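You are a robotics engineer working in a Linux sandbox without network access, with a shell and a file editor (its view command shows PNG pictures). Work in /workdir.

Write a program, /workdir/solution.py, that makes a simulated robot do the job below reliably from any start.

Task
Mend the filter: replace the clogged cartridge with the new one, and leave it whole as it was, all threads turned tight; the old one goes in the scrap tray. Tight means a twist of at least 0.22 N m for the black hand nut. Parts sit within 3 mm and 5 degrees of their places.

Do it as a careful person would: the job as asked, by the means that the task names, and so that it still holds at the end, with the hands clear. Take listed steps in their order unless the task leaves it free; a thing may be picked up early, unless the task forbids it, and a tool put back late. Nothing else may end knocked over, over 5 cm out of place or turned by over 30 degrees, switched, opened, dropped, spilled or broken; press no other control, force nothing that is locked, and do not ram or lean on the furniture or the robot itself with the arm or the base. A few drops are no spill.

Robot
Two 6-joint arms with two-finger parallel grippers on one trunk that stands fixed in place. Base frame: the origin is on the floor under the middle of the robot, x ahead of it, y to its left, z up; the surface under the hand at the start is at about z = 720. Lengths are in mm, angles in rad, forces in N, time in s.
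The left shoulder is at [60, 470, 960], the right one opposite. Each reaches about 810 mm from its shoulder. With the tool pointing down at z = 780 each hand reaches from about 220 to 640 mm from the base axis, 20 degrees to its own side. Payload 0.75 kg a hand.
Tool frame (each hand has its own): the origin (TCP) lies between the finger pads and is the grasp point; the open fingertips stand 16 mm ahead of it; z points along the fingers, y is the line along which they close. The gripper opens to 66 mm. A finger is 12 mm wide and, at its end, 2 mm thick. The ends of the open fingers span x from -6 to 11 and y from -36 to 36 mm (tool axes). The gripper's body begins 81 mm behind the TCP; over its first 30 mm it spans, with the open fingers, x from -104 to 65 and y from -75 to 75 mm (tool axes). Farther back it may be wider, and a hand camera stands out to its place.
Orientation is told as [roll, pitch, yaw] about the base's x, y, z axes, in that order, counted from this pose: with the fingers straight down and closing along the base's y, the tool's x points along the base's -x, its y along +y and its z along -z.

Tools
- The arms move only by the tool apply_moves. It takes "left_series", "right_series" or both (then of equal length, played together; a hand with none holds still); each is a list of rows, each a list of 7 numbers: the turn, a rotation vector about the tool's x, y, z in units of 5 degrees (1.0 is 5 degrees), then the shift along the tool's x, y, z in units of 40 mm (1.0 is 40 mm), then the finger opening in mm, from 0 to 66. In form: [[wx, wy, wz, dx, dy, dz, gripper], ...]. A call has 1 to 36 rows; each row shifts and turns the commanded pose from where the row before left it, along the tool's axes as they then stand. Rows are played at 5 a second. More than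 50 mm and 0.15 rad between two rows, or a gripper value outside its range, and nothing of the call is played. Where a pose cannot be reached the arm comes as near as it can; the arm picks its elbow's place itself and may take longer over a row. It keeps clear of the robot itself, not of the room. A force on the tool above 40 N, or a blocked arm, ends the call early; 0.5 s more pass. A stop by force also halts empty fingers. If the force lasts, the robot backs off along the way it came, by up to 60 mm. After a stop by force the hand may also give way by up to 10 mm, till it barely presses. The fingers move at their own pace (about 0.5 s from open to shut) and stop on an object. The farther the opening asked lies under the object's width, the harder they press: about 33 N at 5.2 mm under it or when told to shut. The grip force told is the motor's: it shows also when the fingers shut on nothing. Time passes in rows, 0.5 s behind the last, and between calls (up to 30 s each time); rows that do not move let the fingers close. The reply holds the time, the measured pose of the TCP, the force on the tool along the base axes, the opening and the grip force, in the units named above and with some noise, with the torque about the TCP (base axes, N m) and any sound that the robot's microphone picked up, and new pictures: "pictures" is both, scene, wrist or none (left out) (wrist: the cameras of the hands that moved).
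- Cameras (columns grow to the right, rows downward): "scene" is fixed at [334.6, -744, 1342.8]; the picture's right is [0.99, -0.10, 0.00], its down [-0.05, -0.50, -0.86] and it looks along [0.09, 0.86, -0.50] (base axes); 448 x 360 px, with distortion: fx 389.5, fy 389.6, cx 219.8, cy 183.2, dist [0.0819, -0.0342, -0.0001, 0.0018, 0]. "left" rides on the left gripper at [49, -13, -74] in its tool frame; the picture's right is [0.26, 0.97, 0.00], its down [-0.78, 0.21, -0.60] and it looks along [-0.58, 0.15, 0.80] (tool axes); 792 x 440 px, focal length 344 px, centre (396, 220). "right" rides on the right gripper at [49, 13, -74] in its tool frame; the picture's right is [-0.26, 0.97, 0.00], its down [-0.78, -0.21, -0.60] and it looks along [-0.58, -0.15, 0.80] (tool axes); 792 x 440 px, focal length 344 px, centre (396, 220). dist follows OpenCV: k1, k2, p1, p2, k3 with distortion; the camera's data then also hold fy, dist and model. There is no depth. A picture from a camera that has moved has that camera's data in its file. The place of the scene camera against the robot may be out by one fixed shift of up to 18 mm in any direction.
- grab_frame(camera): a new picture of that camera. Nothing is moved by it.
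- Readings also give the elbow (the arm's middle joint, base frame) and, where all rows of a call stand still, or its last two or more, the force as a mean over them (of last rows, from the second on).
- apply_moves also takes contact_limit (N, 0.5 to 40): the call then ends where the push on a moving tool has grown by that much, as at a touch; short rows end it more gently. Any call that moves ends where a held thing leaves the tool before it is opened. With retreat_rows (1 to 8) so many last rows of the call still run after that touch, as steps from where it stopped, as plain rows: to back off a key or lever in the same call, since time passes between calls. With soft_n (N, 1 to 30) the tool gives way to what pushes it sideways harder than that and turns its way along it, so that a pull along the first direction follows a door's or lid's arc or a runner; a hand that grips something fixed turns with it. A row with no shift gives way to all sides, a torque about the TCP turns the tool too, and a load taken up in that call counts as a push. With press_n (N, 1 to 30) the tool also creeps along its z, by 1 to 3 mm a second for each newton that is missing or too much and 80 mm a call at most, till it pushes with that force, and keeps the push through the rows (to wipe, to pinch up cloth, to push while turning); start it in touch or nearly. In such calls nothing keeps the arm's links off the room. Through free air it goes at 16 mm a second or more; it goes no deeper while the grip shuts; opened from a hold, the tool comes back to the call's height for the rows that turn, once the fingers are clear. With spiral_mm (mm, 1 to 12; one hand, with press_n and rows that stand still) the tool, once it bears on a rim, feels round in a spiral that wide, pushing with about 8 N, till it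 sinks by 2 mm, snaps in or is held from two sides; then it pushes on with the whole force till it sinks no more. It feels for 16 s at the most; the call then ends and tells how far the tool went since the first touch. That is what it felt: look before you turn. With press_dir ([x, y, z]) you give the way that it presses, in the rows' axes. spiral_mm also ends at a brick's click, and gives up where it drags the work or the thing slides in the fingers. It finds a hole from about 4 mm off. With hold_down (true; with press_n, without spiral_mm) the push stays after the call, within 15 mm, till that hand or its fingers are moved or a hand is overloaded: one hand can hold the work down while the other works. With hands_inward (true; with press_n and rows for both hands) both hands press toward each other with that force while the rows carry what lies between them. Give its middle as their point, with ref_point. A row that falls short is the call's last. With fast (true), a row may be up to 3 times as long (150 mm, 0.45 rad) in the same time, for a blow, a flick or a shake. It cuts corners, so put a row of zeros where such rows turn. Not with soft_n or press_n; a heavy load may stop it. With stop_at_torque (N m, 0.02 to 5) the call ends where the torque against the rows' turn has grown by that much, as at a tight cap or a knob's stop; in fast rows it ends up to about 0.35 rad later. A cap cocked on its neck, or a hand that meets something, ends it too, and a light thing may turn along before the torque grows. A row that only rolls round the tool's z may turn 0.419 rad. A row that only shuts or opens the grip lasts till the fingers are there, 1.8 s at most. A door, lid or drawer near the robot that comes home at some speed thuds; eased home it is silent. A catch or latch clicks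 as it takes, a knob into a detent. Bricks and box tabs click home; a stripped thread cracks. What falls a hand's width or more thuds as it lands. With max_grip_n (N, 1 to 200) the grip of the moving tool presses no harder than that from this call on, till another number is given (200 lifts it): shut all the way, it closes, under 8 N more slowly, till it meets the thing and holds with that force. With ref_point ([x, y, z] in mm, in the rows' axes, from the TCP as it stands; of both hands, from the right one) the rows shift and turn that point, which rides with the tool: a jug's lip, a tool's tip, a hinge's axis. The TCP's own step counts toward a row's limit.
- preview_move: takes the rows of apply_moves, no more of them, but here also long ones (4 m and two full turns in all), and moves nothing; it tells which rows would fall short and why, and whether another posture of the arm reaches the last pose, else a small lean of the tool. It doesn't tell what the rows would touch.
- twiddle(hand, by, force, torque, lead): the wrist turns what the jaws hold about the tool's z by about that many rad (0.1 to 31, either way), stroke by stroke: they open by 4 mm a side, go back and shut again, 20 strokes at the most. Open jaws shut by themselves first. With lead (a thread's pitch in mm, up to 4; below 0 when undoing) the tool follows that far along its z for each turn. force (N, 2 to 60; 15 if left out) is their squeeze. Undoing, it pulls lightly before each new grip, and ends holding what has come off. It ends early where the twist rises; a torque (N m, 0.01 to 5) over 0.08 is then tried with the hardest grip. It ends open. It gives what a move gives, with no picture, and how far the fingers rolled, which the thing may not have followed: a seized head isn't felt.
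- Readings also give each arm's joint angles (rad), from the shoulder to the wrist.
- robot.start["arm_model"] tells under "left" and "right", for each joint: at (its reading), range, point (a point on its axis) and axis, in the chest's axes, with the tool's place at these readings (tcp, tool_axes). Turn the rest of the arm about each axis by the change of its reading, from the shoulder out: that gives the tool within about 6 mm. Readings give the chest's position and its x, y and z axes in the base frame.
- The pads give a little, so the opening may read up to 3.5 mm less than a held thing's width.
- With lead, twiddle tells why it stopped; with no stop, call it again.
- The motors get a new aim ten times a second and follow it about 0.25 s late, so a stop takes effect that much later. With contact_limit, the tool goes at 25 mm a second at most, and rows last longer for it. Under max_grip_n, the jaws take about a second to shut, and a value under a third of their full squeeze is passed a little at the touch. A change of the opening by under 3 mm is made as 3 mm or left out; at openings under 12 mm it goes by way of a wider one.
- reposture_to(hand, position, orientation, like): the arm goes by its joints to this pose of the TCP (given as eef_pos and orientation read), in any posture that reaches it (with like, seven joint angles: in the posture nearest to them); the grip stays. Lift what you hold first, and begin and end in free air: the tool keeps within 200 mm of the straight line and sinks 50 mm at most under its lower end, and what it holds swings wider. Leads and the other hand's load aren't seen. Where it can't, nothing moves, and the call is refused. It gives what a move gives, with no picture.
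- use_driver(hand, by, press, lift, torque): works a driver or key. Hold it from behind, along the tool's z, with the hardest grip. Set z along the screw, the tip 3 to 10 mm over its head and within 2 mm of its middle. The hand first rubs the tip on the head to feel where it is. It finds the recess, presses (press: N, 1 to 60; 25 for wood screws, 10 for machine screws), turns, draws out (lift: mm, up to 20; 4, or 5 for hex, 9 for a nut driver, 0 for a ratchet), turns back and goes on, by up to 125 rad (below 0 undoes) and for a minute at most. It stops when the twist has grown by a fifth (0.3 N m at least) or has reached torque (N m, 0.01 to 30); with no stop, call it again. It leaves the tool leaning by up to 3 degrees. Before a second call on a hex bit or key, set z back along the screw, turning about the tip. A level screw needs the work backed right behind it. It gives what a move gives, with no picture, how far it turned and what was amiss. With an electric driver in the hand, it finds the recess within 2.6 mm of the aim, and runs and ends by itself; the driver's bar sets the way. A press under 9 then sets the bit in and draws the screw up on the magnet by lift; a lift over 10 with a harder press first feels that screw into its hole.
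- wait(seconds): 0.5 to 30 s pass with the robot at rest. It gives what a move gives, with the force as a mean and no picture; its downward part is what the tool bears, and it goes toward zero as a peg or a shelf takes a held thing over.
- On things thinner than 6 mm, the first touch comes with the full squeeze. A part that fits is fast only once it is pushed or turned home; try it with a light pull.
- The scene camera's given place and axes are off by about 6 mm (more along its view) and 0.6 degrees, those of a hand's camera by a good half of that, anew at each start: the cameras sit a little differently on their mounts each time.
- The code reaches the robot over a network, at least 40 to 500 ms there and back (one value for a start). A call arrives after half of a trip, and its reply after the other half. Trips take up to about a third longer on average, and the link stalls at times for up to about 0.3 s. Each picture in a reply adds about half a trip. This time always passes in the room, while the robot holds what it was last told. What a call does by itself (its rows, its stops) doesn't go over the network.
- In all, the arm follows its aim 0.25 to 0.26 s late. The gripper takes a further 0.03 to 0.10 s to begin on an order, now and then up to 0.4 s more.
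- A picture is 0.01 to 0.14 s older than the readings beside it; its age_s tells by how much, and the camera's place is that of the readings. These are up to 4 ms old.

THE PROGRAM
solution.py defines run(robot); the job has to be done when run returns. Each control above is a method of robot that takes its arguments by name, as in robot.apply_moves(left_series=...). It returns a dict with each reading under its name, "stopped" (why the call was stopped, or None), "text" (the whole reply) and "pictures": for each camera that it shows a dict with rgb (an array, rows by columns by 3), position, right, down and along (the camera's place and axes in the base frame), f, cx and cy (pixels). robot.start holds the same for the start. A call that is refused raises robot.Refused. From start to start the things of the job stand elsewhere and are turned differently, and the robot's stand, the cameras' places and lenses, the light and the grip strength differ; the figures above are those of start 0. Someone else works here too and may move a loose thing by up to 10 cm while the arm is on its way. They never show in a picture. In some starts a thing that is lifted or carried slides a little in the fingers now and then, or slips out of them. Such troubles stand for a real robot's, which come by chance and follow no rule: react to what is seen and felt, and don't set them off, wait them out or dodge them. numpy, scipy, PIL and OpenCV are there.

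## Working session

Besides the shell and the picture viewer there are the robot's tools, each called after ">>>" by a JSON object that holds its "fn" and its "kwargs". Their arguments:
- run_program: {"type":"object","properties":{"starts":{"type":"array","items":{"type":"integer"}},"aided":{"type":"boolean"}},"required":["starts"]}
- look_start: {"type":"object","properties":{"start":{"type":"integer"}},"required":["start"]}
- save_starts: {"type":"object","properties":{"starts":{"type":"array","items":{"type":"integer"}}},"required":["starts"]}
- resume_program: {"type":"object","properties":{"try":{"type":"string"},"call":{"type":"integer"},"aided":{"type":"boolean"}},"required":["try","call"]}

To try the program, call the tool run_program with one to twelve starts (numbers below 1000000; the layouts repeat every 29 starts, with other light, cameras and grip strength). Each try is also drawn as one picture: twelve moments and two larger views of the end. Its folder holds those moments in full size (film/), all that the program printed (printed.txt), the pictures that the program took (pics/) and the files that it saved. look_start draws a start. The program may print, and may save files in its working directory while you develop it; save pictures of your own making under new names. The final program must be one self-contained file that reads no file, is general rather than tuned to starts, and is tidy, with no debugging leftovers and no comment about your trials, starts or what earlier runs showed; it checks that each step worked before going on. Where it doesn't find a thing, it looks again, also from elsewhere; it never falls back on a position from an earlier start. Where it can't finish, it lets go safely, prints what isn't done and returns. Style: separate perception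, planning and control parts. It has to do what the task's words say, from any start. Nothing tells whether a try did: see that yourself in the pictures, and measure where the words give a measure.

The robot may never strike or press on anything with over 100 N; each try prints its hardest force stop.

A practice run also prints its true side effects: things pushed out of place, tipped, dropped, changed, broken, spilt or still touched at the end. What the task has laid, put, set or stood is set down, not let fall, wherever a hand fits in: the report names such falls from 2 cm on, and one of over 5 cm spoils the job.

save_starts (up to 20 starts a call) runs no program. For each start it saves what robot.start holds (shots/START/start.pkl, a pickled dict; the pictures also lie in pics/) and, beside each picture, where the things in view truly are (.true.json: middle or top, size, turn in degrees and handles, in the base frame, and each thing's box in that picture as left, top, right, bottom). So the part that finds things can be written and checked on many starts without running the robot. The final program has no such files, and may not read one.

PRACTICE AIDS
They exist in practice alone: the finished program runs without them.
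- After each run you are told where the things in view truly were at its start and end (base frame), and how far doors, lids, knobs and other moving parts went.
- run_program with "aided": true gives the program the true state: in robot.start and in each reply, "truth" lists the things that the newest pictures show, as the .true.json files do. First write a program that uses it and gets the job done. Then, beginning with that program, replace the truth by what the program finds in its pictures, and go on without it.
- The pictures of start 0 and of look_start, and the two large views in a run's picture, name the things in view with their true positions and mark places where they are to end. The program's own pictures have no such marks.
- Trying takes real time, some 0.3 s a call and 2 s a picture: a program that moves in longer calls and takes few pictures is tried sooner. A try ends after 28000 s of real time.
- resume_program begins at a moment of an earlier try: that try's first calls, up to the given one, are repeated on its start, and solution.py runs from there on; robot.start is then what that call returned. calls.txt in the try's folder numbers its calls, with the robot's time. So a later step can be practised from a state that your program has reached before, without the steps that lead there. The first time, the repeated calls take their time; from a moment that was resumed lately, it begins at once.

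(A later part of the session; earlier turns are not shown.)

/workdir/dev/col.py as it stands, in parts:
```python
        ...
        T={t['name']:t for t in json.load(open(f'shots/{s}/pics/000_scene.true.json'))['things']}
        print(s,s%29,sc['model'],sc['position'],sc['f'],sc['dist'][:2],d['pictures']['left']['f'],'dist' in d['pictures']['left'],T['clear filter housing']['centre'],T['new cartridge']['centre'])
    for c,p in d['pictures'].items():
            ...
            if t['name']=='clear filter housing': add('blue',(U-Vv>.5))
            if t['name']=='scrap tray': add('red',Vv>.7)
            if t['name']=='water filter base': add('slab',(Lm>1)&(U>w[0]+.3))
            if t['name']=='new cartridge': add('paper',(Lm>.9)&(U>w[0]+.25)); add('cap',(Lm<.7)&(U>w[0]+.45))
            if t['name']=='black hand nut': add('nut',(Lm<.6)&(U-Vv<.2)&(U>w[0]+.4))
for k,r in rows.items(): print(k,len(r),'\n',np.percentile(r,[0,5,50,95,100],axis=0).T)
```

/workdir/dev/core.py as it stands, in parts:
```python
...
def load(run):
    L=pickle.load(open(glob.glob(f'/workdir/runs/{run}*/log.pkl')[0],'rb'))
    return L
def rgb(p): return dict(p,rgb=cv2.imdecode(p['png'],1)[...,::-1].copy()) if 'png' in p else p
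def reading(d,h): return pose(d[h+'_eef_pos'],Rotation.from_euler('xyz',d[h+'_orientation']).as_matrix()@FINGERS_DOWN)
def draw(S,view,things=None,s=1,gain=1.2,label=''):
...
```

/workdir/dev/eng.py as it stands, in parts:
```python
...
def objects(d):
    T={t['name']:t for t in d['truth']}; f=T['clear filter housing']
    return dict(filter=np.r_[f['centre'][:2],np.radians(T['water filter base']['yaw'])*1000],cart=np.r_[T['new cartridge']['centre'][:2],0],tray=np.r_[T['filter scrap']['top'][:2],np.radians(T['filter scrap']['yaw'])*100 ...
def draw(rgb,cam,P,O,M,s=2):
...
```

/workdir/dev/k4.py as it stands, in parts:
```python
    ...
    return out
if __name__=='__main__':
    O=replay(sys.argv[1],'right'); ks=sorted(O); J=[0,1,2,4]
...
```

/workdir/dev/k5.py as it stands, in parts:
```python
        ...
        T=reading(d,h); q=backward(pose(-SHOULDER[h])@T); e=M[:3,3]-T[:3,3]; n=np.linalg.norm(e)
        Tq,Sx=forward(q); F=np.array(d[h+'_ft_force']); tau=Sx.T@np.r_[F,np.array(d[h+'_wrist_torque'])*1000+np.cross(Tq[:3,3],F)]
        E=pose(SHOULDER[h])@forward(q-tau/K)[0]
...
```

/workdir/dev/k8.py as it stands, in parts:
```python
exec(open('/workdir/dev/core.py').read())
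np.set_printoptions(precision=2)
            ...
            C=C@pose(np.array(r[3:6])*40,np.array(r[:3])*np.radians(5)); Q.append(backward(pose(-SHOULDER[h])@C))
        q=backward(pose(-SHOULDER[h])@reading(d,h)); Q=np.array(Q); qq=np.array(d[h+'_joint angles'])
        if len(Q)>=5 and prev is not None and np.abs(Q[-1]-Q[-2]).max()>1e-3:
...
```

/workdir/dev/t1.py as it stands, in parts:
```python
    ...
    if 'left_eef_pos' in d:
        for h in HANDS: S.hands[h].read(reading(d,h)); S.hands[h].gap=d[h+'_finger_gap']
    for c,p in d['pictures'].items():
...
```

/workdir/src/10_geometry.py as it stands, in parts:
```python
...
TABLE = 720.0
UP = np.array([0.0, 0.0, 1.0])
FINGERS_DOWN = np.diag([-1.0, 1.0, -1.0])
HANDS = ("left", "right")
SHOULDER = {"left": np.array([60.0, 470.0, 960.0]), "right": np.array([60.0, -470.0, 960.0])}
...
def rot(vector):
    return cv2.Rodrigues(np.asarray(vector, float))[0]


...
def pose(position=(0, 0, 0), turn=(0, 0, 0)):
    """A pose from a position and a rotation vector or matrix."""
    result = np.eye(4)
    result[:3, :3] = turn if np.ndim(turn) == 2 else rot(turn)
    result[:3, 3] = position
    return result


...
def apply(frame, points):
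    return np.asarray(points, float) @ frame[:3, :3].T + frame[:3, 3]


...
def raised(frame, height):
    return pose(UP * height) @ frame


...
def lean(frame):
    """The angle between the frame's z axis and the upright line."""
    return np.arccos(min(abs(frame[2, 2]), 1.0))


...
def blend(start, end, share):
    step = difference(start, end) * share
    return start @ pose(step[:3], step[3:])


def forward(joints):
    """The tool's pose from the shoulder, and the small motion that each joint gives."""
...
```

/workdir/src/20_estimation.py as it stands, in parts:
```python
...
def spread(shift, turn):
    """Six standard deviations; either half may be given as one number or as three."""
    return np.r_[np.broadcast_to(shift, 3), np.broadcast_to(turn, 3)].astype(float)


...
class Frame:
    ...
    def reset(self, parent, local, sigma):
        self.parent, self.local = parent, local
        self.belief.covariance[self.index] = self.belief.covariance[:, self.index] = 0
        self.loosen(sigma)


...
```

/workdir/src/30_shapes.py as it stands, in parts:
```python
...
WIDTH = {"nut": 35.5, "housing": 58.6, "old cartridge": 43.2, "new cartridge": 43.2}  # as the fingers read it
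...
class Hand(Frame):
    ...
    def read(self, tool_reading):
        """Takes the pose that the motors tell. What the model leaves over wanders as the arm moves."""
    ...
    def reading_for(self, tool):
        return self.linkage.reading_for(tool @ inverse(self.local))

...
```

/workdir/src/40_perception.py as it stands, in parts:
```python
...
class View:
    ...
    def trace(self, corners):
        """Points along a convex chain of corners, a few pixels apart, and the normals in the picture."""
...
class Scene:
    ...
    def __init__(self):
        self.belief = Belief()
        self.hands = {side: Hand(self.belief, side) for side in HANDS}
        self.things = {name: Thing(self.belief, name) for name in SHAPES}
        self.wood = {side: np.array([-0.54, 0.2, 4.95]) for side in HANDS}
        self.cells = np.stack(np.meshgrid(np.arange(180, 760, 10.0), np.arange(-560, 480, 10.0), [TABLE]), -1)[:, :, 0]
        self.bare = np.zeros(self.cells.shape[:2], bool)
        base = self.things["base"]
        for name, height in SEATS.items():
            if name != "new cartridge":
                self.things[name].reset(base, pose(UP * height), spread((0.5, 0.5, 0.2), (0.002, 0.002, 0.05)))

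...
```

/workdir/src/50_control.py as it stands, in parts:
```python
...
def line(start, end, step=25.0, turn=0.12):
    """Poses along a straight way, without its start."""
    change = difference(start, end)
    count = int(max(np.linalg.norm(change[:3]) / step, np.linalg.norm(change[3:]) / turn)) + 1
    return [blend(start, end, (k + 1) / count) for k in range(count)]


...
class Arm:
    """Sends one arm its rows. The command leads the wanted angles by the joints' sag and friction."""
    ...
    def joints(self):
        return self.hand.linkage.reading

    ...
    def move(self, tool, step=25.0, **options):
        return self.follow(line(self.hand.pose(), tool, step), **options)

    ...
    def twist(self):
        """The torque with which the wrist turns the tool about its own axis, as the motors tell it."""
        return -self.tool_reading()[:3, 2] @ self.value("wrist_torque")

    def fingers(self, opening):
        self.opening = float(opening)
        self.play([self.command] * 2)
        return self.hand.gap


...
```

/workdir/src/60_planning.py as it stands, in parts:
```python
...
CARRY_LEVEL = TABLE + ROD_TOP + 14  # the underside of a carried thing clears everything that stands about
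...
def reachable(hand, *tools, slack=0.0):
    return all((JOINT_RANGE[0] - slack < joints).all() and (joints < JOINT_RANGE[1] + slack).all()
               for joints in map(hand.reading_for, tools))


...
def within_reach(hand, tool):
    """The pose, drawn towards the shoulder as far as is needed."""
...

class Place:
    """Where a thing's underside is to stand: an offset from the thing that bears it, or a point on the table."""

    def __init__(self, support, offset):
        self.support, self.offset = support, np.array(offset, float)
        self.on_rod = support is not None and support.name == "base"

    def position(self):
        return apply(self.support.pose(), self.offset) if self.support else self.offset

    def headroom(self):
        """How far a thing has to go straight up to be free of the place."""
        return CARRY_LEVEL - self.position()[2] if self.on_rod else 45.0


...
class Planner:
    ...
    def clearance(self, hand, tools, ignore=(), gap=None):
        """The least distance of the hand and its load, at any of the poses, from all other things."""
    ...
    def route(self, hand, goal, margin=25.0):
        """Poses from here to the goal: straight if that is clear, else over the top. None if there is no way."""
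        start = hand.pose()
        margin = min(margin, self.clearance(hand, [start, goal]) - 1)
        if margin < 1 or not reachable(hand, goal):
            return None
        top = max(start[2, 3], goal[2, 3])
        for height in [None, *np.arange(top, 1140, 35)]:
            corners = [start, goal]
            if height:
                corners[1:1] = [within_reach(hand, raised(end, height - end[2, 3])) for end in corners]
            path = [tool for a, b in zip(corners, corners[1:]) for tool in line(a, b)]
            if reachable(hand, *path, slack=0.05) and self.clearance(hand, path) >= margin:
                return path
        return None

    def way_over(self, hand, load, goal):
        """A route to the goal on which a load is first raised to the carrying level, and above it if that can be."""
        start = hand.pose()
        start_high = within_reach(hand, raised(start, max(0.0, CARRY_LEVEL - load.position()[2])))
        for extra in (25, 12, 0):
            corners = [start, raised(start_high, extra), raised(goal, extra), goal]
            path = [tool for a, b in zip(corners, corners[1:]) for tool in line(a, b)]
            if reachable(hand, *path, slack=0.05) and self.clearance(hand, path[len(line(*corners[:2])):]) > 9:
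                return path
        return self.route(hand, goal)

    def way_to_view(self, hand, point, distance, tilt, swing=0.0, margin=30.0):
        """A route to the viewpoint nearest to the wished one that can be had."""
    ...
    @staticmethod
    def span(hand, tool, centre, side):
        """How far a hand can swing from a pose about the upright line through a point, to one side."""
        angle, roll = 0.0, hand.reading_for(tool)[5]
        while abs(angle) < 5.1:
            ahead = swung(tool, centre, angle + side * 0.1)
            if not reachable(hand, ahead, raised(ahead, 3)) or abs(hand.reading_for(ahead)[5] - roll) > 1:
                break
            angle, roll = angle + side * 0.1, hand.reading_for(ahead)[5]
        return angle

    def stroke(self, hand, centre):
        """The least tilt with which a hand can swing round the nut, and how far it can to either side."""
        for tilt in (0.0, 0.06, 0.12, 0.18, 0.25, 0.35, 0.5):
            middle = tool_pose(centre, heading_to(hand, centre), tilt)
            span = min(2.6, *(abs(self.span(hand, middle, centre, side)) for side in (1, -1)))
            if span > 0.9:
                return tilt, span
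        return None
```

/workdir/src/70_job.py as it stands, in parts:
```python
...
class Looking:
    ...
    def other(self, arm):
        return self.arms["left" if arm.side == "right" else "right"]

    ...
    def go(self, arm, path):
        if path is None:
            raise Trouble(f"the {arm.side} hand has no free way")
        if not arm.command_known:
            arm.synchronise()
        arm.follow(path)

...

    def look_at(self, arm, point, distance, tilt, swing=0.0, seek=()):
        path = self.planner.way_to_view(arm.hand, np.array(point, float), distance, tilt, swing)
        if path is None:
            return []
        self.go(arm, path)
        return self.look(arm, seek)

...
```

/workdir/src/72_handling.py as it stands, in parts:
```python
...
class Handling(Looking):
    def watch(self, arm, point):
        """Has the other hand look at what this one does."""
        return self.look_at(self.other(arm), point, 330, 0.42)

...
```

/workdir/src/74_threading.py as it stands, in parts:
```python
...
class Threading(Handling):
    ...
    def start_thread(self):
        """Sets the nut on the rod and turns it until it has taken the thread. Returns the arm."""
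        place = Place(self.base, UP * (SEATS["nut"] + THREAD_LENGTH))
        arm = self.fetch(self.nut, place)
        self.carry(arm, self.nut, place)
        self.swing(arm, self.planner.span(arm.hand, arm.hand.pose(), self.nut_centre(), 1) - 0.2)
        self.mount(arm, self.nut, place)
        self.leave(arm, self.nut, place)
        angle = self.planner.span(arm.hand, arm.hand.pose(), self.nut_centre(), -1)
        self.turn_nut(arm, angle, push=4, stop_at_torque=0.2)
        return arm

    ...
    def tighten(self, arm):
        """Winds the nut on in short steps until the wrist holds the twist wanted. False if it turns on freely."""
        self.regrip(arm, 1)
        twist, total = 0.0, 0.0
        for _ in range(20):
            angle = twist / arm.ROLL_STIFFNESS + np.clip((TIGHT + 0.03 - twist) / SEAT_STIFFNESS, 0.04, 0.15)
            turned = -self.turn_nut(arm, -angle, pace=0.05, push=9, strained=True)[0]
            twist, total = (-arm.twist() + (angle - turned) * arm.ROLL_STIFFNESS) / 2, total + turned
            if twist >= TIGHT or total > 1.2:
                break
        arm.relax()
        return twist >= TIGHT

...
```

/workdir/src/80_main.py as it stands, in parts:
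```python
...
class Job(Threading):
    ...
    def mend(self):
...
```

```bash
cd /workdir; python3 - <<'E'
def sub(f,a,b):
    s=open(f).read(); assert a in s,(f,a); open(f,'w').write(s.replace(a,b))
sub('/workdir/src/74_threading.py','(-arm.twist() +','(arm.twist() +')
sub('/workdir/src/50_control.py','"""The torque with which the wrist turns the tool about its own axis, as the motors tell it."""','"""The torque against the tool\'s rolling about its own axis, as the motors tell it."""')
E
cat > dev/fake.py <<'E'
exec(open('/workdir/dev/core.py').read())
import traceback
def truth(n):
    T={}
    for f in glob.glob(f'/workdir/shots/{n}/pics/*.true.json'):
        for t in json.load(open(f))['things']: T[t['name']]=t
    return T
class Fake:
    class Refused(Exception): pass
    def __init__(s,n):
        s.start=pickle.load(open(f'/workdir/shots/{n}/start.pkl','rb')); s.T={h:reading(s.start,h) for h in HANDS}; s.gap=dict(left=66,right=66); s.n=0; s.rows=0; s.trace=[]
    def reply(s):
        s.n+=1; d=dict(stopped=None)
        for h in HANDS:
            d[h+'_eef_pos']=s.T[h][:3,3]; d[h+'_orientation']=Rotation.from_matrix(s.T[h][:3,:3]@FINGERS_DOWN).as_euler('xyz'); d[h+'_finger_gap']=s.gap[h]; d[h+'_joint angles']=[0]*7; d[h+'_wrist_torque']=np.array([0,0,1.])
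        return d
    def reposture_to(s,**k): return s.reply()
    def apply_moves(s,**k):
        for h in HANDS:
            for r in k.get(h+'_series',[]):
                s.T[h]=s.T[h]@pose(np.array(r[3:6])*40,np.array(r[:3])*np.radians(5)); s.rows+=1; s.trace.append((h,s.T[h]))
                if r[6]>0: s.gap[h]=r[6]
        d=s.reply()
        if k.get('stop_at_torque')==0.12: d['stopped']='torque'
        return d
Arm.commanded=lambda s,j,lead=0,push=0: pose(SHOULDER[s.side])@forward(j)[0]
Arm.learn=lambda *a:None
def lower(s,tool,step=4.5):
    h=-12 if step==4.5 else 0
    ld=s.rig.scene.load(s.hand); z=apply(tool@ld.local,[0,0,0])[2]
    if z<TABLE: h=-20
    s.move(raised(tool,-h)); return h<0
Arm.lower=lower
def grip(s,arm,thing):
    s.rig.robot.gap[arm.side]=WIDTH[thing.name]; arm.fingers(0)
    if not (thing is s.nut and thing.parent and s.log and s.log[-1].startswith('nut')): s.log.append('%s %s%.2f'%(thing.name[:3],arm.side[0],lean(arm.hand.pose())))
Handling.grip=grip
_lg=Handling.let_go
def lg(s,arm,thing):
    s.log.append('->%s'%('(%d,%d)'%tuple(thing.position()[:2]) if not thing.parent else thing.parent.name)); _lg(s,arm,thing)
Handling.let_go=lg
def look(s,arm,seek=()):
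    for t in s.scene.things.values(): t.known=True
    s.looks+=1; return list(s.scene.things.values())
Looking.look=look
_la=Looking.look_at
def la(s,arm,*a,**k):
    r=_la(s,arm,*a,**k)
    if not r: s.log.append('NOVIEW-'+arm.side[0])
    return r
Looking.look_at=la
def setup(n):
    R=Fake(n); J=Job(R); T=truth(n); J.log=[]; J.looks=0
    b=T['water filter base']; y=np.radians(b['yaw']); J.base.reset(None,pose(np.array(b['centre'])-rot(UP*y)@[43.3,9,77],UP*y),spread(0,0))
    J.new.reset(None,pose(np.r_[T['new cartridge']['centre'][:2],TABLE]),spread(0,0))
    t=T['scrap tray']; J.tray.reset(None,pose(np.r_[t['centre'][:2],TABLE],UP*np.radians(t['yaw'])),spread(0,0))
    c=J.scene.cells; J.scene.bare=(c[...,0]>285)&(c[...,0]<640)&(c[...,1]>-480)&(c[...,1]<380)
    return R,J
if __name__=='__main__':
  for n in map(int,sys.argv[1:]):
    try:
        R,J=setup(n); t0=time.time(); J.mend(); print(n,' '.join(J.log),'| calls',R.n,'rows',R.rows,'looks',J.looks,'cpu %.0f'%(time.time()-t0),flush=True)
    except Exception: print(n,J.log); traceback.print_exc()
E
(python3 dev/fake.py $(seq 0 14) > /tmp/f1 2>&1 & python3 dev/fake.py $(seq 15 28) > /tmp/f2 2>&1; wait); cat /tmp/f1 /tmp/f2 | grep -v mended | cut -c1-260 | head -80
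```

```text
Traceback (most recent call last):
  File "/workdir/dev/fake.py", line 62, in <module>
    R,J=setup(n); t0=time.time(); J.mend(); print(n,' '.join(J.log),'| calls',R.n,'rows',R.rows,'looks',J.looks,'cpu %.0f'%(time.time()-t0),flush=True)
        ~~~~~^^^
  File "/workdir/dev/fake.py", line 56, in setup
    t=T['scrap tray']; J.tray.reset(None,pose(np.r_[t['centre'][:2],TABLE],UP*np.radians(t['yaw'])),spread(0,0))
      ~^^^^^^^^^^^^^^
KeyError: 'scrap tray'

During handling of the above exception, another exception occurred:

Traceback (most recent call last):
  File "/workdir/dev/fake.py", line 63, in <module>
    except Exception: print(n,J.log); traceback.print_exc()
                              ^
NameError: name 'J' is not defined
Trouble: a pose is out of the left arm's reach
15 nut l0.12 ->(389,230) hou l0.45 ->(340,70) old l0.30 ->tray new r0.15 ->(380,-140) new l0.60 ->base hou l0.45 ->base nut l0.16 ->base | calls 289 rows 2579 looks 113 cpu 9
16 nut l0.00 ->(380,240) hou l0.15 ->(349,319) old l0.15 ->tray new r0.30 ->base hou l0.15 ->base nut l0.08 ->base | calls 192 rows 1572 looks 89 cpu 5
Trouble: the right hand has no free way
Trouble: the right hand has no free way
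Trouble: the right hand has no free way
Trouble: the right hand has no free way
Trouble: the right hand has no free way
The right hand could not get clear: the right hand has no free way
Not done: take the nut off; take the housing off; put the old cartridge in the tray; put the new cartridge in; put the housing on; do the nut up tight; get the hands clear.
17 nut r0.00 | calls 82 rows 561 looks 26 cpu 4
Traceback (most recent call last):
  File "/workdir/dev/fake.py", line 62, in <module>
    R,J=setup(n); t0=time.time(); J.mend(); print(n,' '.join(J.log),'| calls',R.n,'rows',R.rows,'looks',J.looks,'cpu %.0f'%(time.time()-t0),flush=True)
        ~~~~~^^^
  File "/workdir/dev/fake.py", line 56, in setup
    t=T['scrap tray']; J.tray.reset(None,pose(np.r_[t['centre'][:2],TABLE],UP*np.radians(t['yaw'])),spread(0,0))
      ~^^^^^^^^^^^^^^
KeyError: 'scrap tray'
18 ['nut r0.00']
Trouble: the right hand has no free way
Trouble: the right hand has no free way
Trouble: the right hand has no free way
Trouble: the right hand has no free way
Trouble: the right hand has no free way
The right hand could not get clear: the right hand has no free way
Not done: take the nut off; take the housing off; put the old cartridge in the tray; put the new cartridge in; put the housing on; do the nut up tight; get the hands clear.
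19 nut r0.00 | calls 82 rows 548 looks 26 cpu 4
20 nut l0.00 ->(380,260) hou l0.15 ->(539,280) old l0.30 ->tray new r0.30 ->base hou l0.15 ->base nut l0.08 ->base | calls 192 rows 1559 looks 89 cpu 5
Traceback (most recent call last):
  File "/workdir/dev/fake.py", line 62, in <module>
    R,J=setup(n); t0=time.time(); J.mend(); print(n,' '.join(J.log),'| calls',R.n,'rows',R.rows,'looks',J.looks,'cpu %.0f'%(time.time()-t0),flush=True)
        ~~~~~^^^
  File "/workdir/dev/fake.py", line 56, in setup
    t=T['scrap tray']; J.tray.reset(None,pose(np.r_[t['centre'][:2],TABLE],UP*np.radians(t['yaw'])),spread(0,0))
      ~^^^^^^^^^^^^^^
KeyError: 'scrap tray'
21 ['nut l0.00', '->(380,260)', 'hou l0.15', '->(539,280)', 'old l0.30', '->tray', 'new r0.30', '->base', 'hou l0.15', '->base', 'nut l0.08', '->base']
22 nut l0.00 ->(379,229) hou l0.30 ->(350,309) old l0.30 ->tray new l0.30 ->base hou l0.30 ->base nut l0.16 ->base | calls 194 rows 1538 looks 89 cpu 5
23 nut l0.00 ->(380,230) hou l0.15 ->(519,130) old l0.15 ->tray new r0.30 ->base hou l0.15 ->base nut l0.00 ->base | calls 191 rows 1500 looks 89 cpu 5
24 nut l0.00 ->(380,249) hou l0.15 ->(520,130) old l0.15 ->tray new r0.30 ->base hou l0.15 ->base nut l0.00 ->base | calls 191 rows 1511 looks 89 cpu 5
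25 nut r0.00 ->(479,-300) hou r0.15 ->(380,-380) old l0.60 ->tray new r0.30 ->base hou r0.15 ->base nut r0.00 ->base | calls 192 rows 1582 looks 89 cpu 5
Trouble: the left hand has no free way
Trouble: the left hand has no free way
Trouble: the left hand has no free way
Trouble: the left hand has no free way
Trouble: the left hand has no free way
Not done: put the old cartridge in the tray; put the new cartridge in; put the housing on; do the nut up tight; get the hands clear.
26 NOVIEW-l NOVIEW-l nut r0.00 ->(379,-349) hou r0.15 ->(370,-150) old r0.15 ->(329,59) old l0.45 ->(380,150) | calls 139 rows 1020 looks 51 cpu 5
27 nut r0.00 ->(509,-380) hou r0.15 ->(380,-379) old l0.75 ->tray new r0.75 ->base hou r0.15 ->base nut r0.00 ->base | calls 194 rows 1633 looks 89 cpu 5
28 nut l0.00 ->(380,220) hou l0.15 ->(349,310) old l0.15 ->tray new r0.15 ->base hou l0.15 ->base nut l0.08 ->base | calls 192 rows 1580 looks 89 cpu 5
```

```bash
cd /workdir; cat dev/tab.py | head -20; cat > dev/tab2.py <<'E'
exec(open('/workdir/dev/fake.py').read().replace("__name__=='__main__'","0"))
import os
for n in sorted(map(int,os.listdir('/workdir/shots')),key=lambda n:(n%29,n)):
    T=truth(n); b=T.get('water filter base'); 
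    y=np.radians(b['yaw']); r=np.array(b['centre'])-rot(UP*y)@[43.3,9,77]
    print(n%29,n,r[:2].round(),b['yaw'],T.get('new cartridge',{}).get('centre'),T.get('scrap tray',{}).get('centre'),T.get('filter scrap',{}).get('top'),[k for k in T if k not in('water filter base','new cartridge','scrap tray','filter scrap','clear filter housing','black hand nut','clogged cartridge')])
E
python3 dev/tab2.py | sed 's/\.0//g'
```

```text
import json,pickle,numpy as np,cv2
for s in range(29):
    d=pickle.load(open(f'shots/{s}/start.pkl','rb'))
    T={}
    for c in ['scene','left','right']:
        try:
            for t in json.load(open(f'shots/{s}/pics/000_{c}.true.json'))['things']: T.setdefault(t['name'],t)
        except Exception as e: print(e)
    print(s,'L',d['left_eef_pos'],'R',d['right_eef_pos'],'cam',d['pictures']['scene']['position'],d['pictures']['scene']['rgb'].shape, d['pictures']['scene']['f'], d['pictures']['scene'].get('model'), d['pictures']['left']['rgb'].shape,d['pictures']['left']['f'], d['chest position'])
    for n,t in T.items(): print('    ',n,t.get('centre',t.get('top')),t['size'],t['yaw'],t.get('foot_top_z'))
ims=[cv2.cvtColor(pickle.load(open(f'shots/{s}/start.pkl','rb'))['pictures']['scene']['rgb'],cv2.COLOR_RGB2BGR) for s in range(29)]
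for i,im in enumerate(ims): cv2.putText(im,str(i),(5,25),0,0.8,(0,255,255),2)
ims=[cv2.resize(i,(448,360)) for i in ims]+[np.zeros((360,448,3),np.uint8)]*7
for k in range(3):
    cv2.imwrite(f'dev/sheet{k}.png',np.vstack([np.hstack(ims[k*12+r*4:k*12+r*4+4]) for r in range(3)]))
0 0 [ 485. -135.] -76 [315, -67, 770] None [560, 190, 724] []
0 29 [ 485. -135.] -76 [315, -67, 770] [560, 190, 737] [560, 190, 724] []
0 58 [ 485. -135.] -76 [315, -67, 770] [560, 190, 737] [560, 190, 724] []
0 87 [ 485. -135.] -76 [315, -67, 770] [560, 190, 737] [560, 190, 724] []
0 116 [ 485. -135.] -76 [315, -67, 770] [560, 190, 737] [560, 190, 724] []
1 1 [448. -48.] -117 [578, -118, 770] [610, 140, 737] [610, 140, 724] []
2 2 [415.  91.] -76 [611, -106, 770] [610, 240, 737] [610, 240, 724] []
3 3 [376. -30.] -86 [464, -263, 770] [560, 140, 737] [560, 140, 724] []
3 123456 [376. -30.] -86 [464, -263, 770] [560, 140, 737] [560, 140, 724] []
4 4 [432.  65.] -98 [541, -156, 770] [560, 290, 737] [560, 290, 724] []
4 777001 [432.  65.] -98 [541, -156, 770] None [560, 290, 724] []
5 5 [526. 114.] -122 [413, -91, 770] [610, 290, 737] [610, 290, 724] []
5 3456 [526. 114.] -122 [413, -91, 770] None [610, 290, 724] []
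5 7777 [526. 114.] -122 [413, -91, 770] [610, 290, 737] [610, 290, 724] []
6 6 [447.  59.] -78 [453, -216, 770] [510, 290, 737] [510, 290, 724] []
7 7 [405.  50.] -113 [539, -143, 770] [510, 240, 737] [510, 240, 724] ['leaflet']
8 8 [ 396. -171.] -60 [616, -230, 770] [560, 140, 737] [560, 140, 724] []
9 9 [419. -93.] -73 [688, -212, 770] [610, 190, 737] [610, 190, 724] []
10 10 [389.  81.] -68 [599, -105, 770] [610, 140, 737] [610, 140, 724] []
11 11 [420.  26.] -76 [400, -295, 770] [560, 190, 737] [560, 190, 724] []
12 12 [ 456. -232.] -122 [529, -64, 770] None [610, 190, 724] []
13 13 [ 370. -190.] -134 [373, -46, 770] [460, 140, 737] [460, 140, 724] ['leaflet']
13 5001 [ 370. -190.] -134 [373, -46, 770] [460, 140, 737] [460, 140, 724] []
14 14 [ 345. -210.] -116 [498, -166, 770] None [346, -22, 724] []
15 15 [532. 106.] -136 [561, -261, 770] [610, 290, 737] [610, 290, 724] []
15 234567 [532. 106.] -136 [562, -261, 770] [610, 290, 737] [610, 290, 724] []
16 16 [383.  17.] -134 [451, -216, 770] [560, 190, 737] [560, 190, 724] []
16 2017 [383.  17.] -134 [451, -216, 770] None [560, 190, 724] []
16 44444 [383.  17.] -134 [451, -216, 770] [560, 190, 737] [560, 190, 724] []
17 17 [ 412. -142.] -116 [536, -413, 770] [510, 140, 737] [510, 140, 724] []
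17 1003 [ 412. -142.] -116 [536, -413, 770] [510, 140, 737] [510, 140, 724] ['leaflet']
17 31337 [ 412. -142.] -116 [536, -413, 770] [510, 140, 737] [510, 140, 724] []
17 55001 [ 412. -142.] -116 [536, -413, 770] [510, 140, 737] [510, 140, 724] ['leaflet']
18 18 [447.  49.] -110 [511, -210, 770] None [560, 290, 724] []
19 19 [377. -48.] -77 [547, -131, 770] [560, 240, 737] [560, 240, 724] []
20 20 [370.   6.] -113 [523, -115, 770] [560, 90, 737] [560, 90, 724] []
20 12345 [370.   6.] -113 [523, -115, 770] [560, 90, 737] [560, 90, 724] []
21 21 [424.  53.] -126 [532, -149, 770] None [560, 290, 724] []
21 20002 [424.  53.] -126 [532, -149, 770] None [560, 290, 724] []
21 999999 [424.  53.] -126 [532, -149, 770] [560, 290, 737] [560, 290, 724] []
22 22 [454.  41.] -61 [289, -64, 770] [510, 240, 737] [510, 240, 724] []
22 9012 [454.  41.] -61 [289, -64, 770] [510, 240, 737] [510, 240, 724] []
23 23 [341.  17.] -84 [489, -20, 770] [510, 240, 737] [510, 240, 724] []
24 24 [365.  39.] -67 [609, -183, 770] [510, 240, 737] [510, 240, 724] []
25 25 [392. -69.] -107 [519, -47, 770] [560, 140, 737] [560, 140, 724] []
26 26 [ 518. -232.] -70 [461, -4, 770] [610, 90, 737] [610, 90, 724] []
27 27 [ 453. -113.] -98 [687, -171, 770] [610, 140, 737] [610, 140, 724] []
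27 345678 [ 453. -113.] -98 [687, -171, 770] None [610, 140, 724] []
28 28 [348.   6.] -77 [504, -272, 770] [560, 190, 737] [560, 190, 724] []
```

```bash
cd /workdir; sed -i "s/t=T\['scrap tray'\]; J.tray.reset(None,pose(np.r_\[t\['centre'\]\[:2\]/t=T['filter scrap']; J.tray.reset(None,pose(np.r_[t['top'][:2]/" dev/fake.py
python3 - <<'E'
exec(open('/workdir/dev/fake.py').read().replace("__name__=='__main__'","0"))
for n in (7,13,1003): print(n,truth(n)['leaflet'])
for n in (17,26,15):
    R,J=setup(n)
    def rec(s,t): raise t
    Job.attempt=lambda s,step: step()
    Job.give_up=lambda s: print(''.join(traceback.format_exc().splitlines(True)[-16:])[-900:])
    J.mend(); print(J.log)
    for a in J.arms.values(): print(a.side,a.hand.position(),a.joints(),J.planner.clearance(a.hand,[a.hand.pose()]))
E
```

```text
7 {'name': 'leaflet', 'centre': [772.0, 122.0, 853.0], 'size': [420.0, 193.0, 265.0], 'yaw': -93.0, 'tilt': 0, 'foot_top_z': [720.0, 985.0], 'box': [127, 242, 436, 440]}
13 {'name': 'leaflet', 'centre': [648.0, -196.0, 853.0], 'size': [420.0, 193.0, 265.0], 'yaw': -108.0, 'tilt': 0, 'foot_top_z': [720.0, 985.0], 'box': [30, 232, 374, 440]}
1003 {'name': 'leaflet', 'centre': [730.0, 4.0, 853.0], 'size': [420.0, 193.0, 265.0], 'yaw': -82.0, 'tilt': 0, 'foot_top_z': [720.0, 985.0], 'box': [127, 257, 474, 440]}
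e 17, in remove_nut
    self.park(self.holder(self.nut) or self.undo(), self.nut, self.seat(self.nut))
    ~~~~~~~~~^^^^^^^^^^^^^^^^^^^^^^^^^^^^^^^^^^^^^^^^^^^^^^^^^^^^^^^^^^^^^^^^^^^^^
  File "/workdir/src/72_handling.py", line 191, in park
    self.put(arm, thing, self.planner.parking(thing, hands, usable))
    ~~~~~~~~^^^^^^^^^^^^^^^^^^^^^^^^^^^^^^^^^^^^^^^^^^^^^^^^^^^^^^^^
  File "/workdir/src/72_handling.py", line 180, in put
    self.carry(arm, thing, place)
    ~~~~~~~~~~^^^^^^^^^^^^^^^^^^^
  File "/workdir/src/72_handling.py", line 116, in carry
    self.go(arm, self.planner.way_over(arm.hand, thing, raised(tool, CARRY_LEVEL - planned[2])))
    ~~~~~~~^^^^^^^^^^^^^^^^^^^^^^^^^^^^^^^^^^^^^^^^^^^^^^^^^^^^^^^^^^^^^^^^^^^^^^^^^^^^^^^^^^^^^
  File "/workdir/src/70_job.py", line 25, in go
    raise Trouble(f"the {arm.side} hand has no free way")
Trouble: the right hand has no free way

Not done: take the nut off; take the housing off; put the old cartridge in the tray; put the new cartridge in; put the housing on; do the nut up tight; get the hands clear.
['nut r0.00']
left [ 270.  320. 1060.] [-0.6 -0.5  2.   0.   1.4 -0. ] 249.34321688821012
right [ 411.8 -142.3  909.3] [ 0.8  0.5  1.4 -0.   1.3 -2.6] 13.999492570142024
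  File "<stdin>", line 6, in <lambda>
  File "/workdir/src/80_main.py", line 24, in scrap_old
    self.bring(self.old, Place(self.tray, UP * TRAY_FLOOR))
    ~~~~~~~~~~^^^^^^^^^^^^^^^^^^^^^^^^^^^^^^^^^^^^^^^^^^^^^
  File "/workdir/src/80_main.py", line 13, in bring
    self.put(self.fetch(thing, place), thing, place)
    ~~~~~~~~^^^^^^^^^^^^^^^^^^^^^^^^^^^^^^^^^^^^^^^^
  File "/workdir/src/72_handling.py", line 180, in put
    self.carry(arm, thing, place)
    ~~~~~~~~~~^^^^^^^^^^^^^^^^^^^
  File "/workdir/src/72_handling.py", line 116, in carry
    self.go(arm, self.planner.way_over(arm.hand, thing, raised(tool, CARRY_LEVEL - planned[2])))
    ~~~~~~~^^^^^^^^^^^^^^^^^^^^^^^^^^^^^^^^^^^^^^^^^^^^^^^^^^^^^^^^^^^^^^^^^^^^^^^^^^^^^^^^^^^^^
  File "/workdir/src/70_job.py", line 25, in go
    raise Trouble(f"the {arm.side} hand has no free way")
Trouble: the left hand has no free way

Not done: put the old cartridge in the tray; put the new cartridge in; put the housing on; do the nut up tight; get the hands clear.
['NOVIEW-l', 'NOVIEW-l', 'nut r0.00', '->(379,-349)', 'hou r0.15', '->(370,-150)', 'old r0.15', '->(329,59)', 'old l0.45']
left [330.  60. 841.] [-1.   0.4  1.9 -0.   0.4  0. ] 71.87704055104301
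right [ 270. -320. 1060.] [ 0.6 -0.5  2.  -0.   1.4  0. ] 185.68849045054185
  File "<stdin>", line 6, in <lambda>
  File "/workdir/src/80_main.py", line 17, in remove_nut
    self.park(self.holder(self.nut) or self.undo(), self.nut, self.seat(self.nut))
                                       ~~~~~~~~~^^
  File "/workdir/src/74_threading.py", line 105, in undo
    if self.lift(arm, self.nut):
       ~~~~~~~~~^^^^^^^^^^^^^^^
  File "/workdir/src/72_handling.py", line 69, in lift
    arm.move(raised(start, height), 4, free=False)
    ~~~~~~~~^^^^^^^^^^^^^^^^^^^^^^^^^^^^^^^^^^^^^^
  File "/workdir/src/50_control.py", line 121, in move
    return self.follow(line(self.hand.pose(), tool, step), **options)
           ~~~~~~~~~~~^^^^^^^^^^^^^^^^^^^^^^^^^^^^^^^^^^^^^^^^^^^^^^^
  File "/workdir/src/50_control.py", line 117, in follow
    raise Trouble(f"a pose is out of the {self.side} arm's reach")
Trouble: a pose is out of the left arm's reach

Not done: take the nut off; take the housing off; put the old cartridge in the tray; put the new cartridge in; put the housing on; do the nut up tight; get the hands clear.
['nut l0.12']
left [531.9 105.4 901.9] [-0.7  1.   0.5  0.1  1.6 -1. ] 7.1998462085671235
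right [382.5 -33.2 966.2] [ 0.9  0.3  1.5 -0.   0.7  0.1] 16.73717443053397
```

```bash
cd /workdir; python3 - <<'E'
def sub(f,a,b):
    s=open(f).read(); assert a in s,(f,a); open(f,'w').write(s.replace(a,b))
f='/workdir/src/60_planning.py'
sub(f,'''class Place:''','''def sweep(hand, *corners):
    """Poses along straight ways from corner to corner, on which the last joint keeps off its end stop."""
    path = []
    for start, end in zip(corners, corners[1:]):
        roll = hand.reading_for(end)[5] - hand.reading_for(start)[5]
        unrolled = end @ pose(turn=UP * -roll)
        count = max(len(line(start, unrolled)), int(abs(roll) / 0.12) + 1)
        path += [blend(start, unrolled, share) @ pose(turn=UP * roll * share)
                 for share in np.arange(1, count + 1) / count]
    return path


class Place:''')
sub(f,'''            path = [tool for a, b in zip(corners, corners[1:]) for tool in line(a, b)]
            if reachable(hand, *path, slack=0.05) and self.clearance(hand, path) >= margin:''','''            path = sweep(hand, *corners)
            if reachable(hand, *path, slack=0.05) and self.clearance(hand, path) >= margin:''')
sub(f,'''        start_high = within_reach(hand, raised(start, max(0.0, CARRY_LEVEL - load.position()[2])))
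        for extra in (25, 12, 0):
            corners = [start, raised(start_high, extra), raised(goal, extra), goal]
            path = [tool for a, b in zip(corners, corners[1:]) for tool in line(a, b)]
            if reachable(hand, *path, slack=0.05) and self.clearance(hand, path[len(line(*corners[:2])):]) > 9:
                return path
''','''        high = within_reach(hand, raised(start, max(0.0, CARRY_LEVEL - load.position()[2])))
        for extra in (25, 12, 0):
            up, over = sweep(hand, start, raised(high, extra)), sweep(hand, raised(high, extra), raised(goal, extra), goal)
            if reachable(hand, *up, *over, slack=0.05) and self.clearance(hand, over) > 9:
                return up + over
''')
sub(f,'reachable(hand, ahead, raised(ahead, 3))','reachable(hand, ahead, raised(ahead, headroom))')
sub(f,'def span(hand, tool, centre, side):','def span(hand, tool, centre, side, headroom=0.0):')
sub(f,'self.span(hand, middle, centre, side))','self.span(hand, middle, centre, side, 28))')
f='/workdir/src/70_job.py'
sub(f,'''swing=0.0, seek=()):
        path = self.planner.way_to_view(arm.hand, np.array(point, float), distance, tilt, swing)''','''swing=0.0, seek=(), margin=30.0):
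        path = self.planner.way_to_view(arm.hand, np.array(point, float), distance, tilt, swing, margin)''')
f='/workdir/src/72_handling.py'
sub(f,'''        """Has the other hand look at what this one does."""
        return self.look_at(self.other(arm), point, 330, 0.42)''','''        """Has the other hand look at what this one does, leaving it room to swing round."""
        return self.look_at(self.other(arm), point, 330, 0.42, margin=75)''')
sub(f,'''            self.go(arm, self.planner.way_over(arm.hand, thing, raised(tool, CARRY_LEVEL - planned[2])))
''','''            above = within_reach(arm.hand, raised(tool, CARRY_LEVEL - planned[2]))
            self.go(arm, self.planner.way_over(arm.hand, thing, above))
''')
E
(python3 dev/fake.py $(seq 0 14) > /tmp/f1 2>&1 & python3 dev/fake.py $(seq 15 28) > /tmp/f2 2>&1; wait); cat /tmp/f1 /tmp/f2 | grep -v mended | cut -c1-260 | head -80
```

```text
0 nut r0.00 ->(399,-370) hou r0.15 ->(540,-379) old r0.15 ->(379,59) old l0.15 ->tray new r0.15 ->base hou r0.15 ->base nut r0.00 ->base | calls 206 rows 1708 looks 95 cpu 6
1 nut r0.00 ->(480,-299) hou r0.30 ->(380,-330) old l0.60 ->tray new r0.30 ->base hou r0.30 ->base nut r0.16 ->base | calls 194 rows 1597 looks 89 cpu 6
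2 nut l0.00 ->(380,280) hou l0.15 ->(500,240) old l0.15 ->tray new r0.60 ->base hou l0.15 ->base nut l0.00 ->base | calls 191 rows 1526 looks 89 cpu 6
3 nut r0.00 ->(399,-380) hou r0.15 ->(540,-379) old l0.30 ->tray new r0.15 ->base hou r0.15 ->base nut r0.00 ->base | calls 193 rows 1607 looks 89 cpu 5
4 nut l0.00 ->(380,280) hou l0.15 ->(340,200) old l0.15 ->tray new r0.60 ->base hou l0.15 ->base nut l0.08 ->base | calls 192 rows 1570 looks 89 cpu 5
5 nut l0.06 ->(379,249) hou l0.30 ->(360,79) old l0.30 ->tray new l0.45 ->base hou l0.30 ->base nut l0.16 ->base | calls 251 rows 2410 looks 104 cpu 7
6 nut l0.00 ->(380,280) hou l0.30 ->(340,29) old l0.15 ->tray new r0.60 ->base hou l0.30 ->base nut l0.16 ->base | calls 194 rows 1589 looks 89 cpu 6
7 nut l0.00 ->(380,260) hou l0.15 ->(520,129) old l0.15 ->tray new r0.45 ->base hou l0.15 ->base nut l0.00 ->base | calls 191 rows 1501 looks 89 cpu 5
8 nut r0.00 ->(399,-380) hou r0.15 ->(549,-390) old l0.90 ->tray new r0.30 ->base hou r0.15 ->base nut r0.00 ->base | calls 193 rows 1633 looks 89 cpu 5
9 nut r0.00 ->(400,-370) hou r0.15 ->(540,-360) old l0.60 ->tray new r0.60 ->base hou r0.15 ->base nut r0.00 ->base | calls 192 rows 1566 looks 89 cpu 6
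10 nut l0.00 ->(380,279) hou l0.15 ->(479,280) old l0.45 ->tray new r0.60 ->base hou l0.15 ->base nut l0.00 ->base | calls 191 rows 1541 looks 89 cpu 5
11 nut l0.00 ->(380,219) hou l0.30 ->(349,309) old l0.30 ->tray new r0.30 ->base hou l0.30 ->base nut l0.16 ->base | calls 193 rows 1533 looks 89 cpu 6
12 NOVIEW-l NOVIEW-l nut r0.00 ->(360,-39) hou r0.15 ->(539,-379) old r0.15 ->(380,60) old l0.30 ->tray new r0.30 ->base hou r0.15 ->base nut r0.00 ->base | calls 204 rows 1715 looks 93 cpu 6
13 nut r0.00 ->(479,-380) hou r0.15 ->(540,-220) old l0.90 ->tray new r0.15 ->base hou r0.15 ->base nut r0.00 ->base | calls 193 rows 1667 looks 89 cpu 6
14 nut r0.00 ->(489,-380) hou r0.15 ->(399,-379) old r0.15 ->tray new r0.15 ->base hou r0.15 ->base nut r0.00 ->base | calls 190 rows 1560 looks 89 cpu 5
15 nut l0.18 ->(390,230) hou l0.45 ->(340,70) old l0.30 ->tray new r0.15 ->(380,-139) new l0.60 ->base hou l0.45 ->base nut l0.16 ->base | calls 288 rows 2569 looks 115 cpu 9
16 nut l0.00 ->(380,239) hou l0.15 ->(349,320) old l0.15 ->tray new r0.30 ->base hou l0.15 ->base nut l0.08 ->base | calls 192 rows 1572 looks 89 cpu 6
17 nut r0.00 ->(389,-379) hou r0.15 ->(519,-270) old l0.75 ->tray new r0.15 ->base hou r0.15 ->base nut r0.00 ->base | calls 193 rows 1583 looks 89 cpu 6
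18 nut l0.00 ->(380,280) hou l0.30 ->(340,180) old l0.30 ->tray new r0.45 ->base hou l0.30 ->base nut l0.16 ->base | calls 193 rows 1536 looks 89 cpu 6
19 nut r0.00 ->(479,-320) hou r0.15 ->(380,-340) old l0.45 ->tray new r0.15 ->base hou r0.15 ->base nut r0.00 ->base | calls 192 rows 1573 looks 89 cpu 5
20 nut l0.00 ->(379,260) hou l0.15 ->(539,279) old l0.30 ->tray new r0.30 ->base hou l0.15 ->base nut l0.08 ->base | calls 192 rows 1583 looks 89 cpu 5
21 nut l0.00 ->(380,280) hou l0.15 ->(340,200) old l0.15 ->tray new r0.45 ->base hou l0.15 ->base nut l0.08 ->base | calls 192 rows 1567 looks 89 cpu 5
22 nut l0.06 ->(380,230) hou l0.30 ->(350,310) old l0.30 ->tray new l0.30 ->base hou l0.30 ->base nut l0.16 ->base | calls 254 rows 2370 looks 105 cpu 6
23 nut l0.00 ->(379,230) hou l0.15 ->(520,130) old l0.15 ->tray new r0.30 ->base hou l0.15 ->base nut l0.00 ->base | calls 191 rows 1530 looks 89 cpu 6
24 nut l0.00 ->(379,249) hou l0.15 ->(519,130) old l0.15 ->tray new r0.30 ->base hou l0.15 ->base nut l0.00 ->base | calls 191 rows 1514 looks 89 cpu 6
25 nut r0.00 ->(479,-300) hou r0.15 ->(380,-380) old l0.60 ->tray new r0.30 ->base hou r0.15 ->base nut r0.00 ->base | calls 192 rows 1537 looks 89 cpu 5
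26 NOVIEW-l NOVIEW-l nut r0.00 ->(379,-349) hou r0.15 ->(370,-150) old r0.15 ->(330,59) old l0.45 ->tray new r0.30 ->base hou r0.15 ->base nut r0.00 ->base | calls 204 rows 1711 looks 93 cpu 7
27 nut r0.00 ->(509,-380) hou r0.15 ->(380,-379) old l0.75 ->tray new r0.75 ->base hou r0.15 ->base nut r0.00 ->base | calls 194 rows 1593 looks 89 cpu 6
28 nut l0.00 ->(380,219) hou l0.15 ->(350,310) old l0.15 ->tray new r0.15 ->base hou l0.15 ->base nut l0.08 ->base | calls 192 rows 1555 looks 89 cpu 5
```

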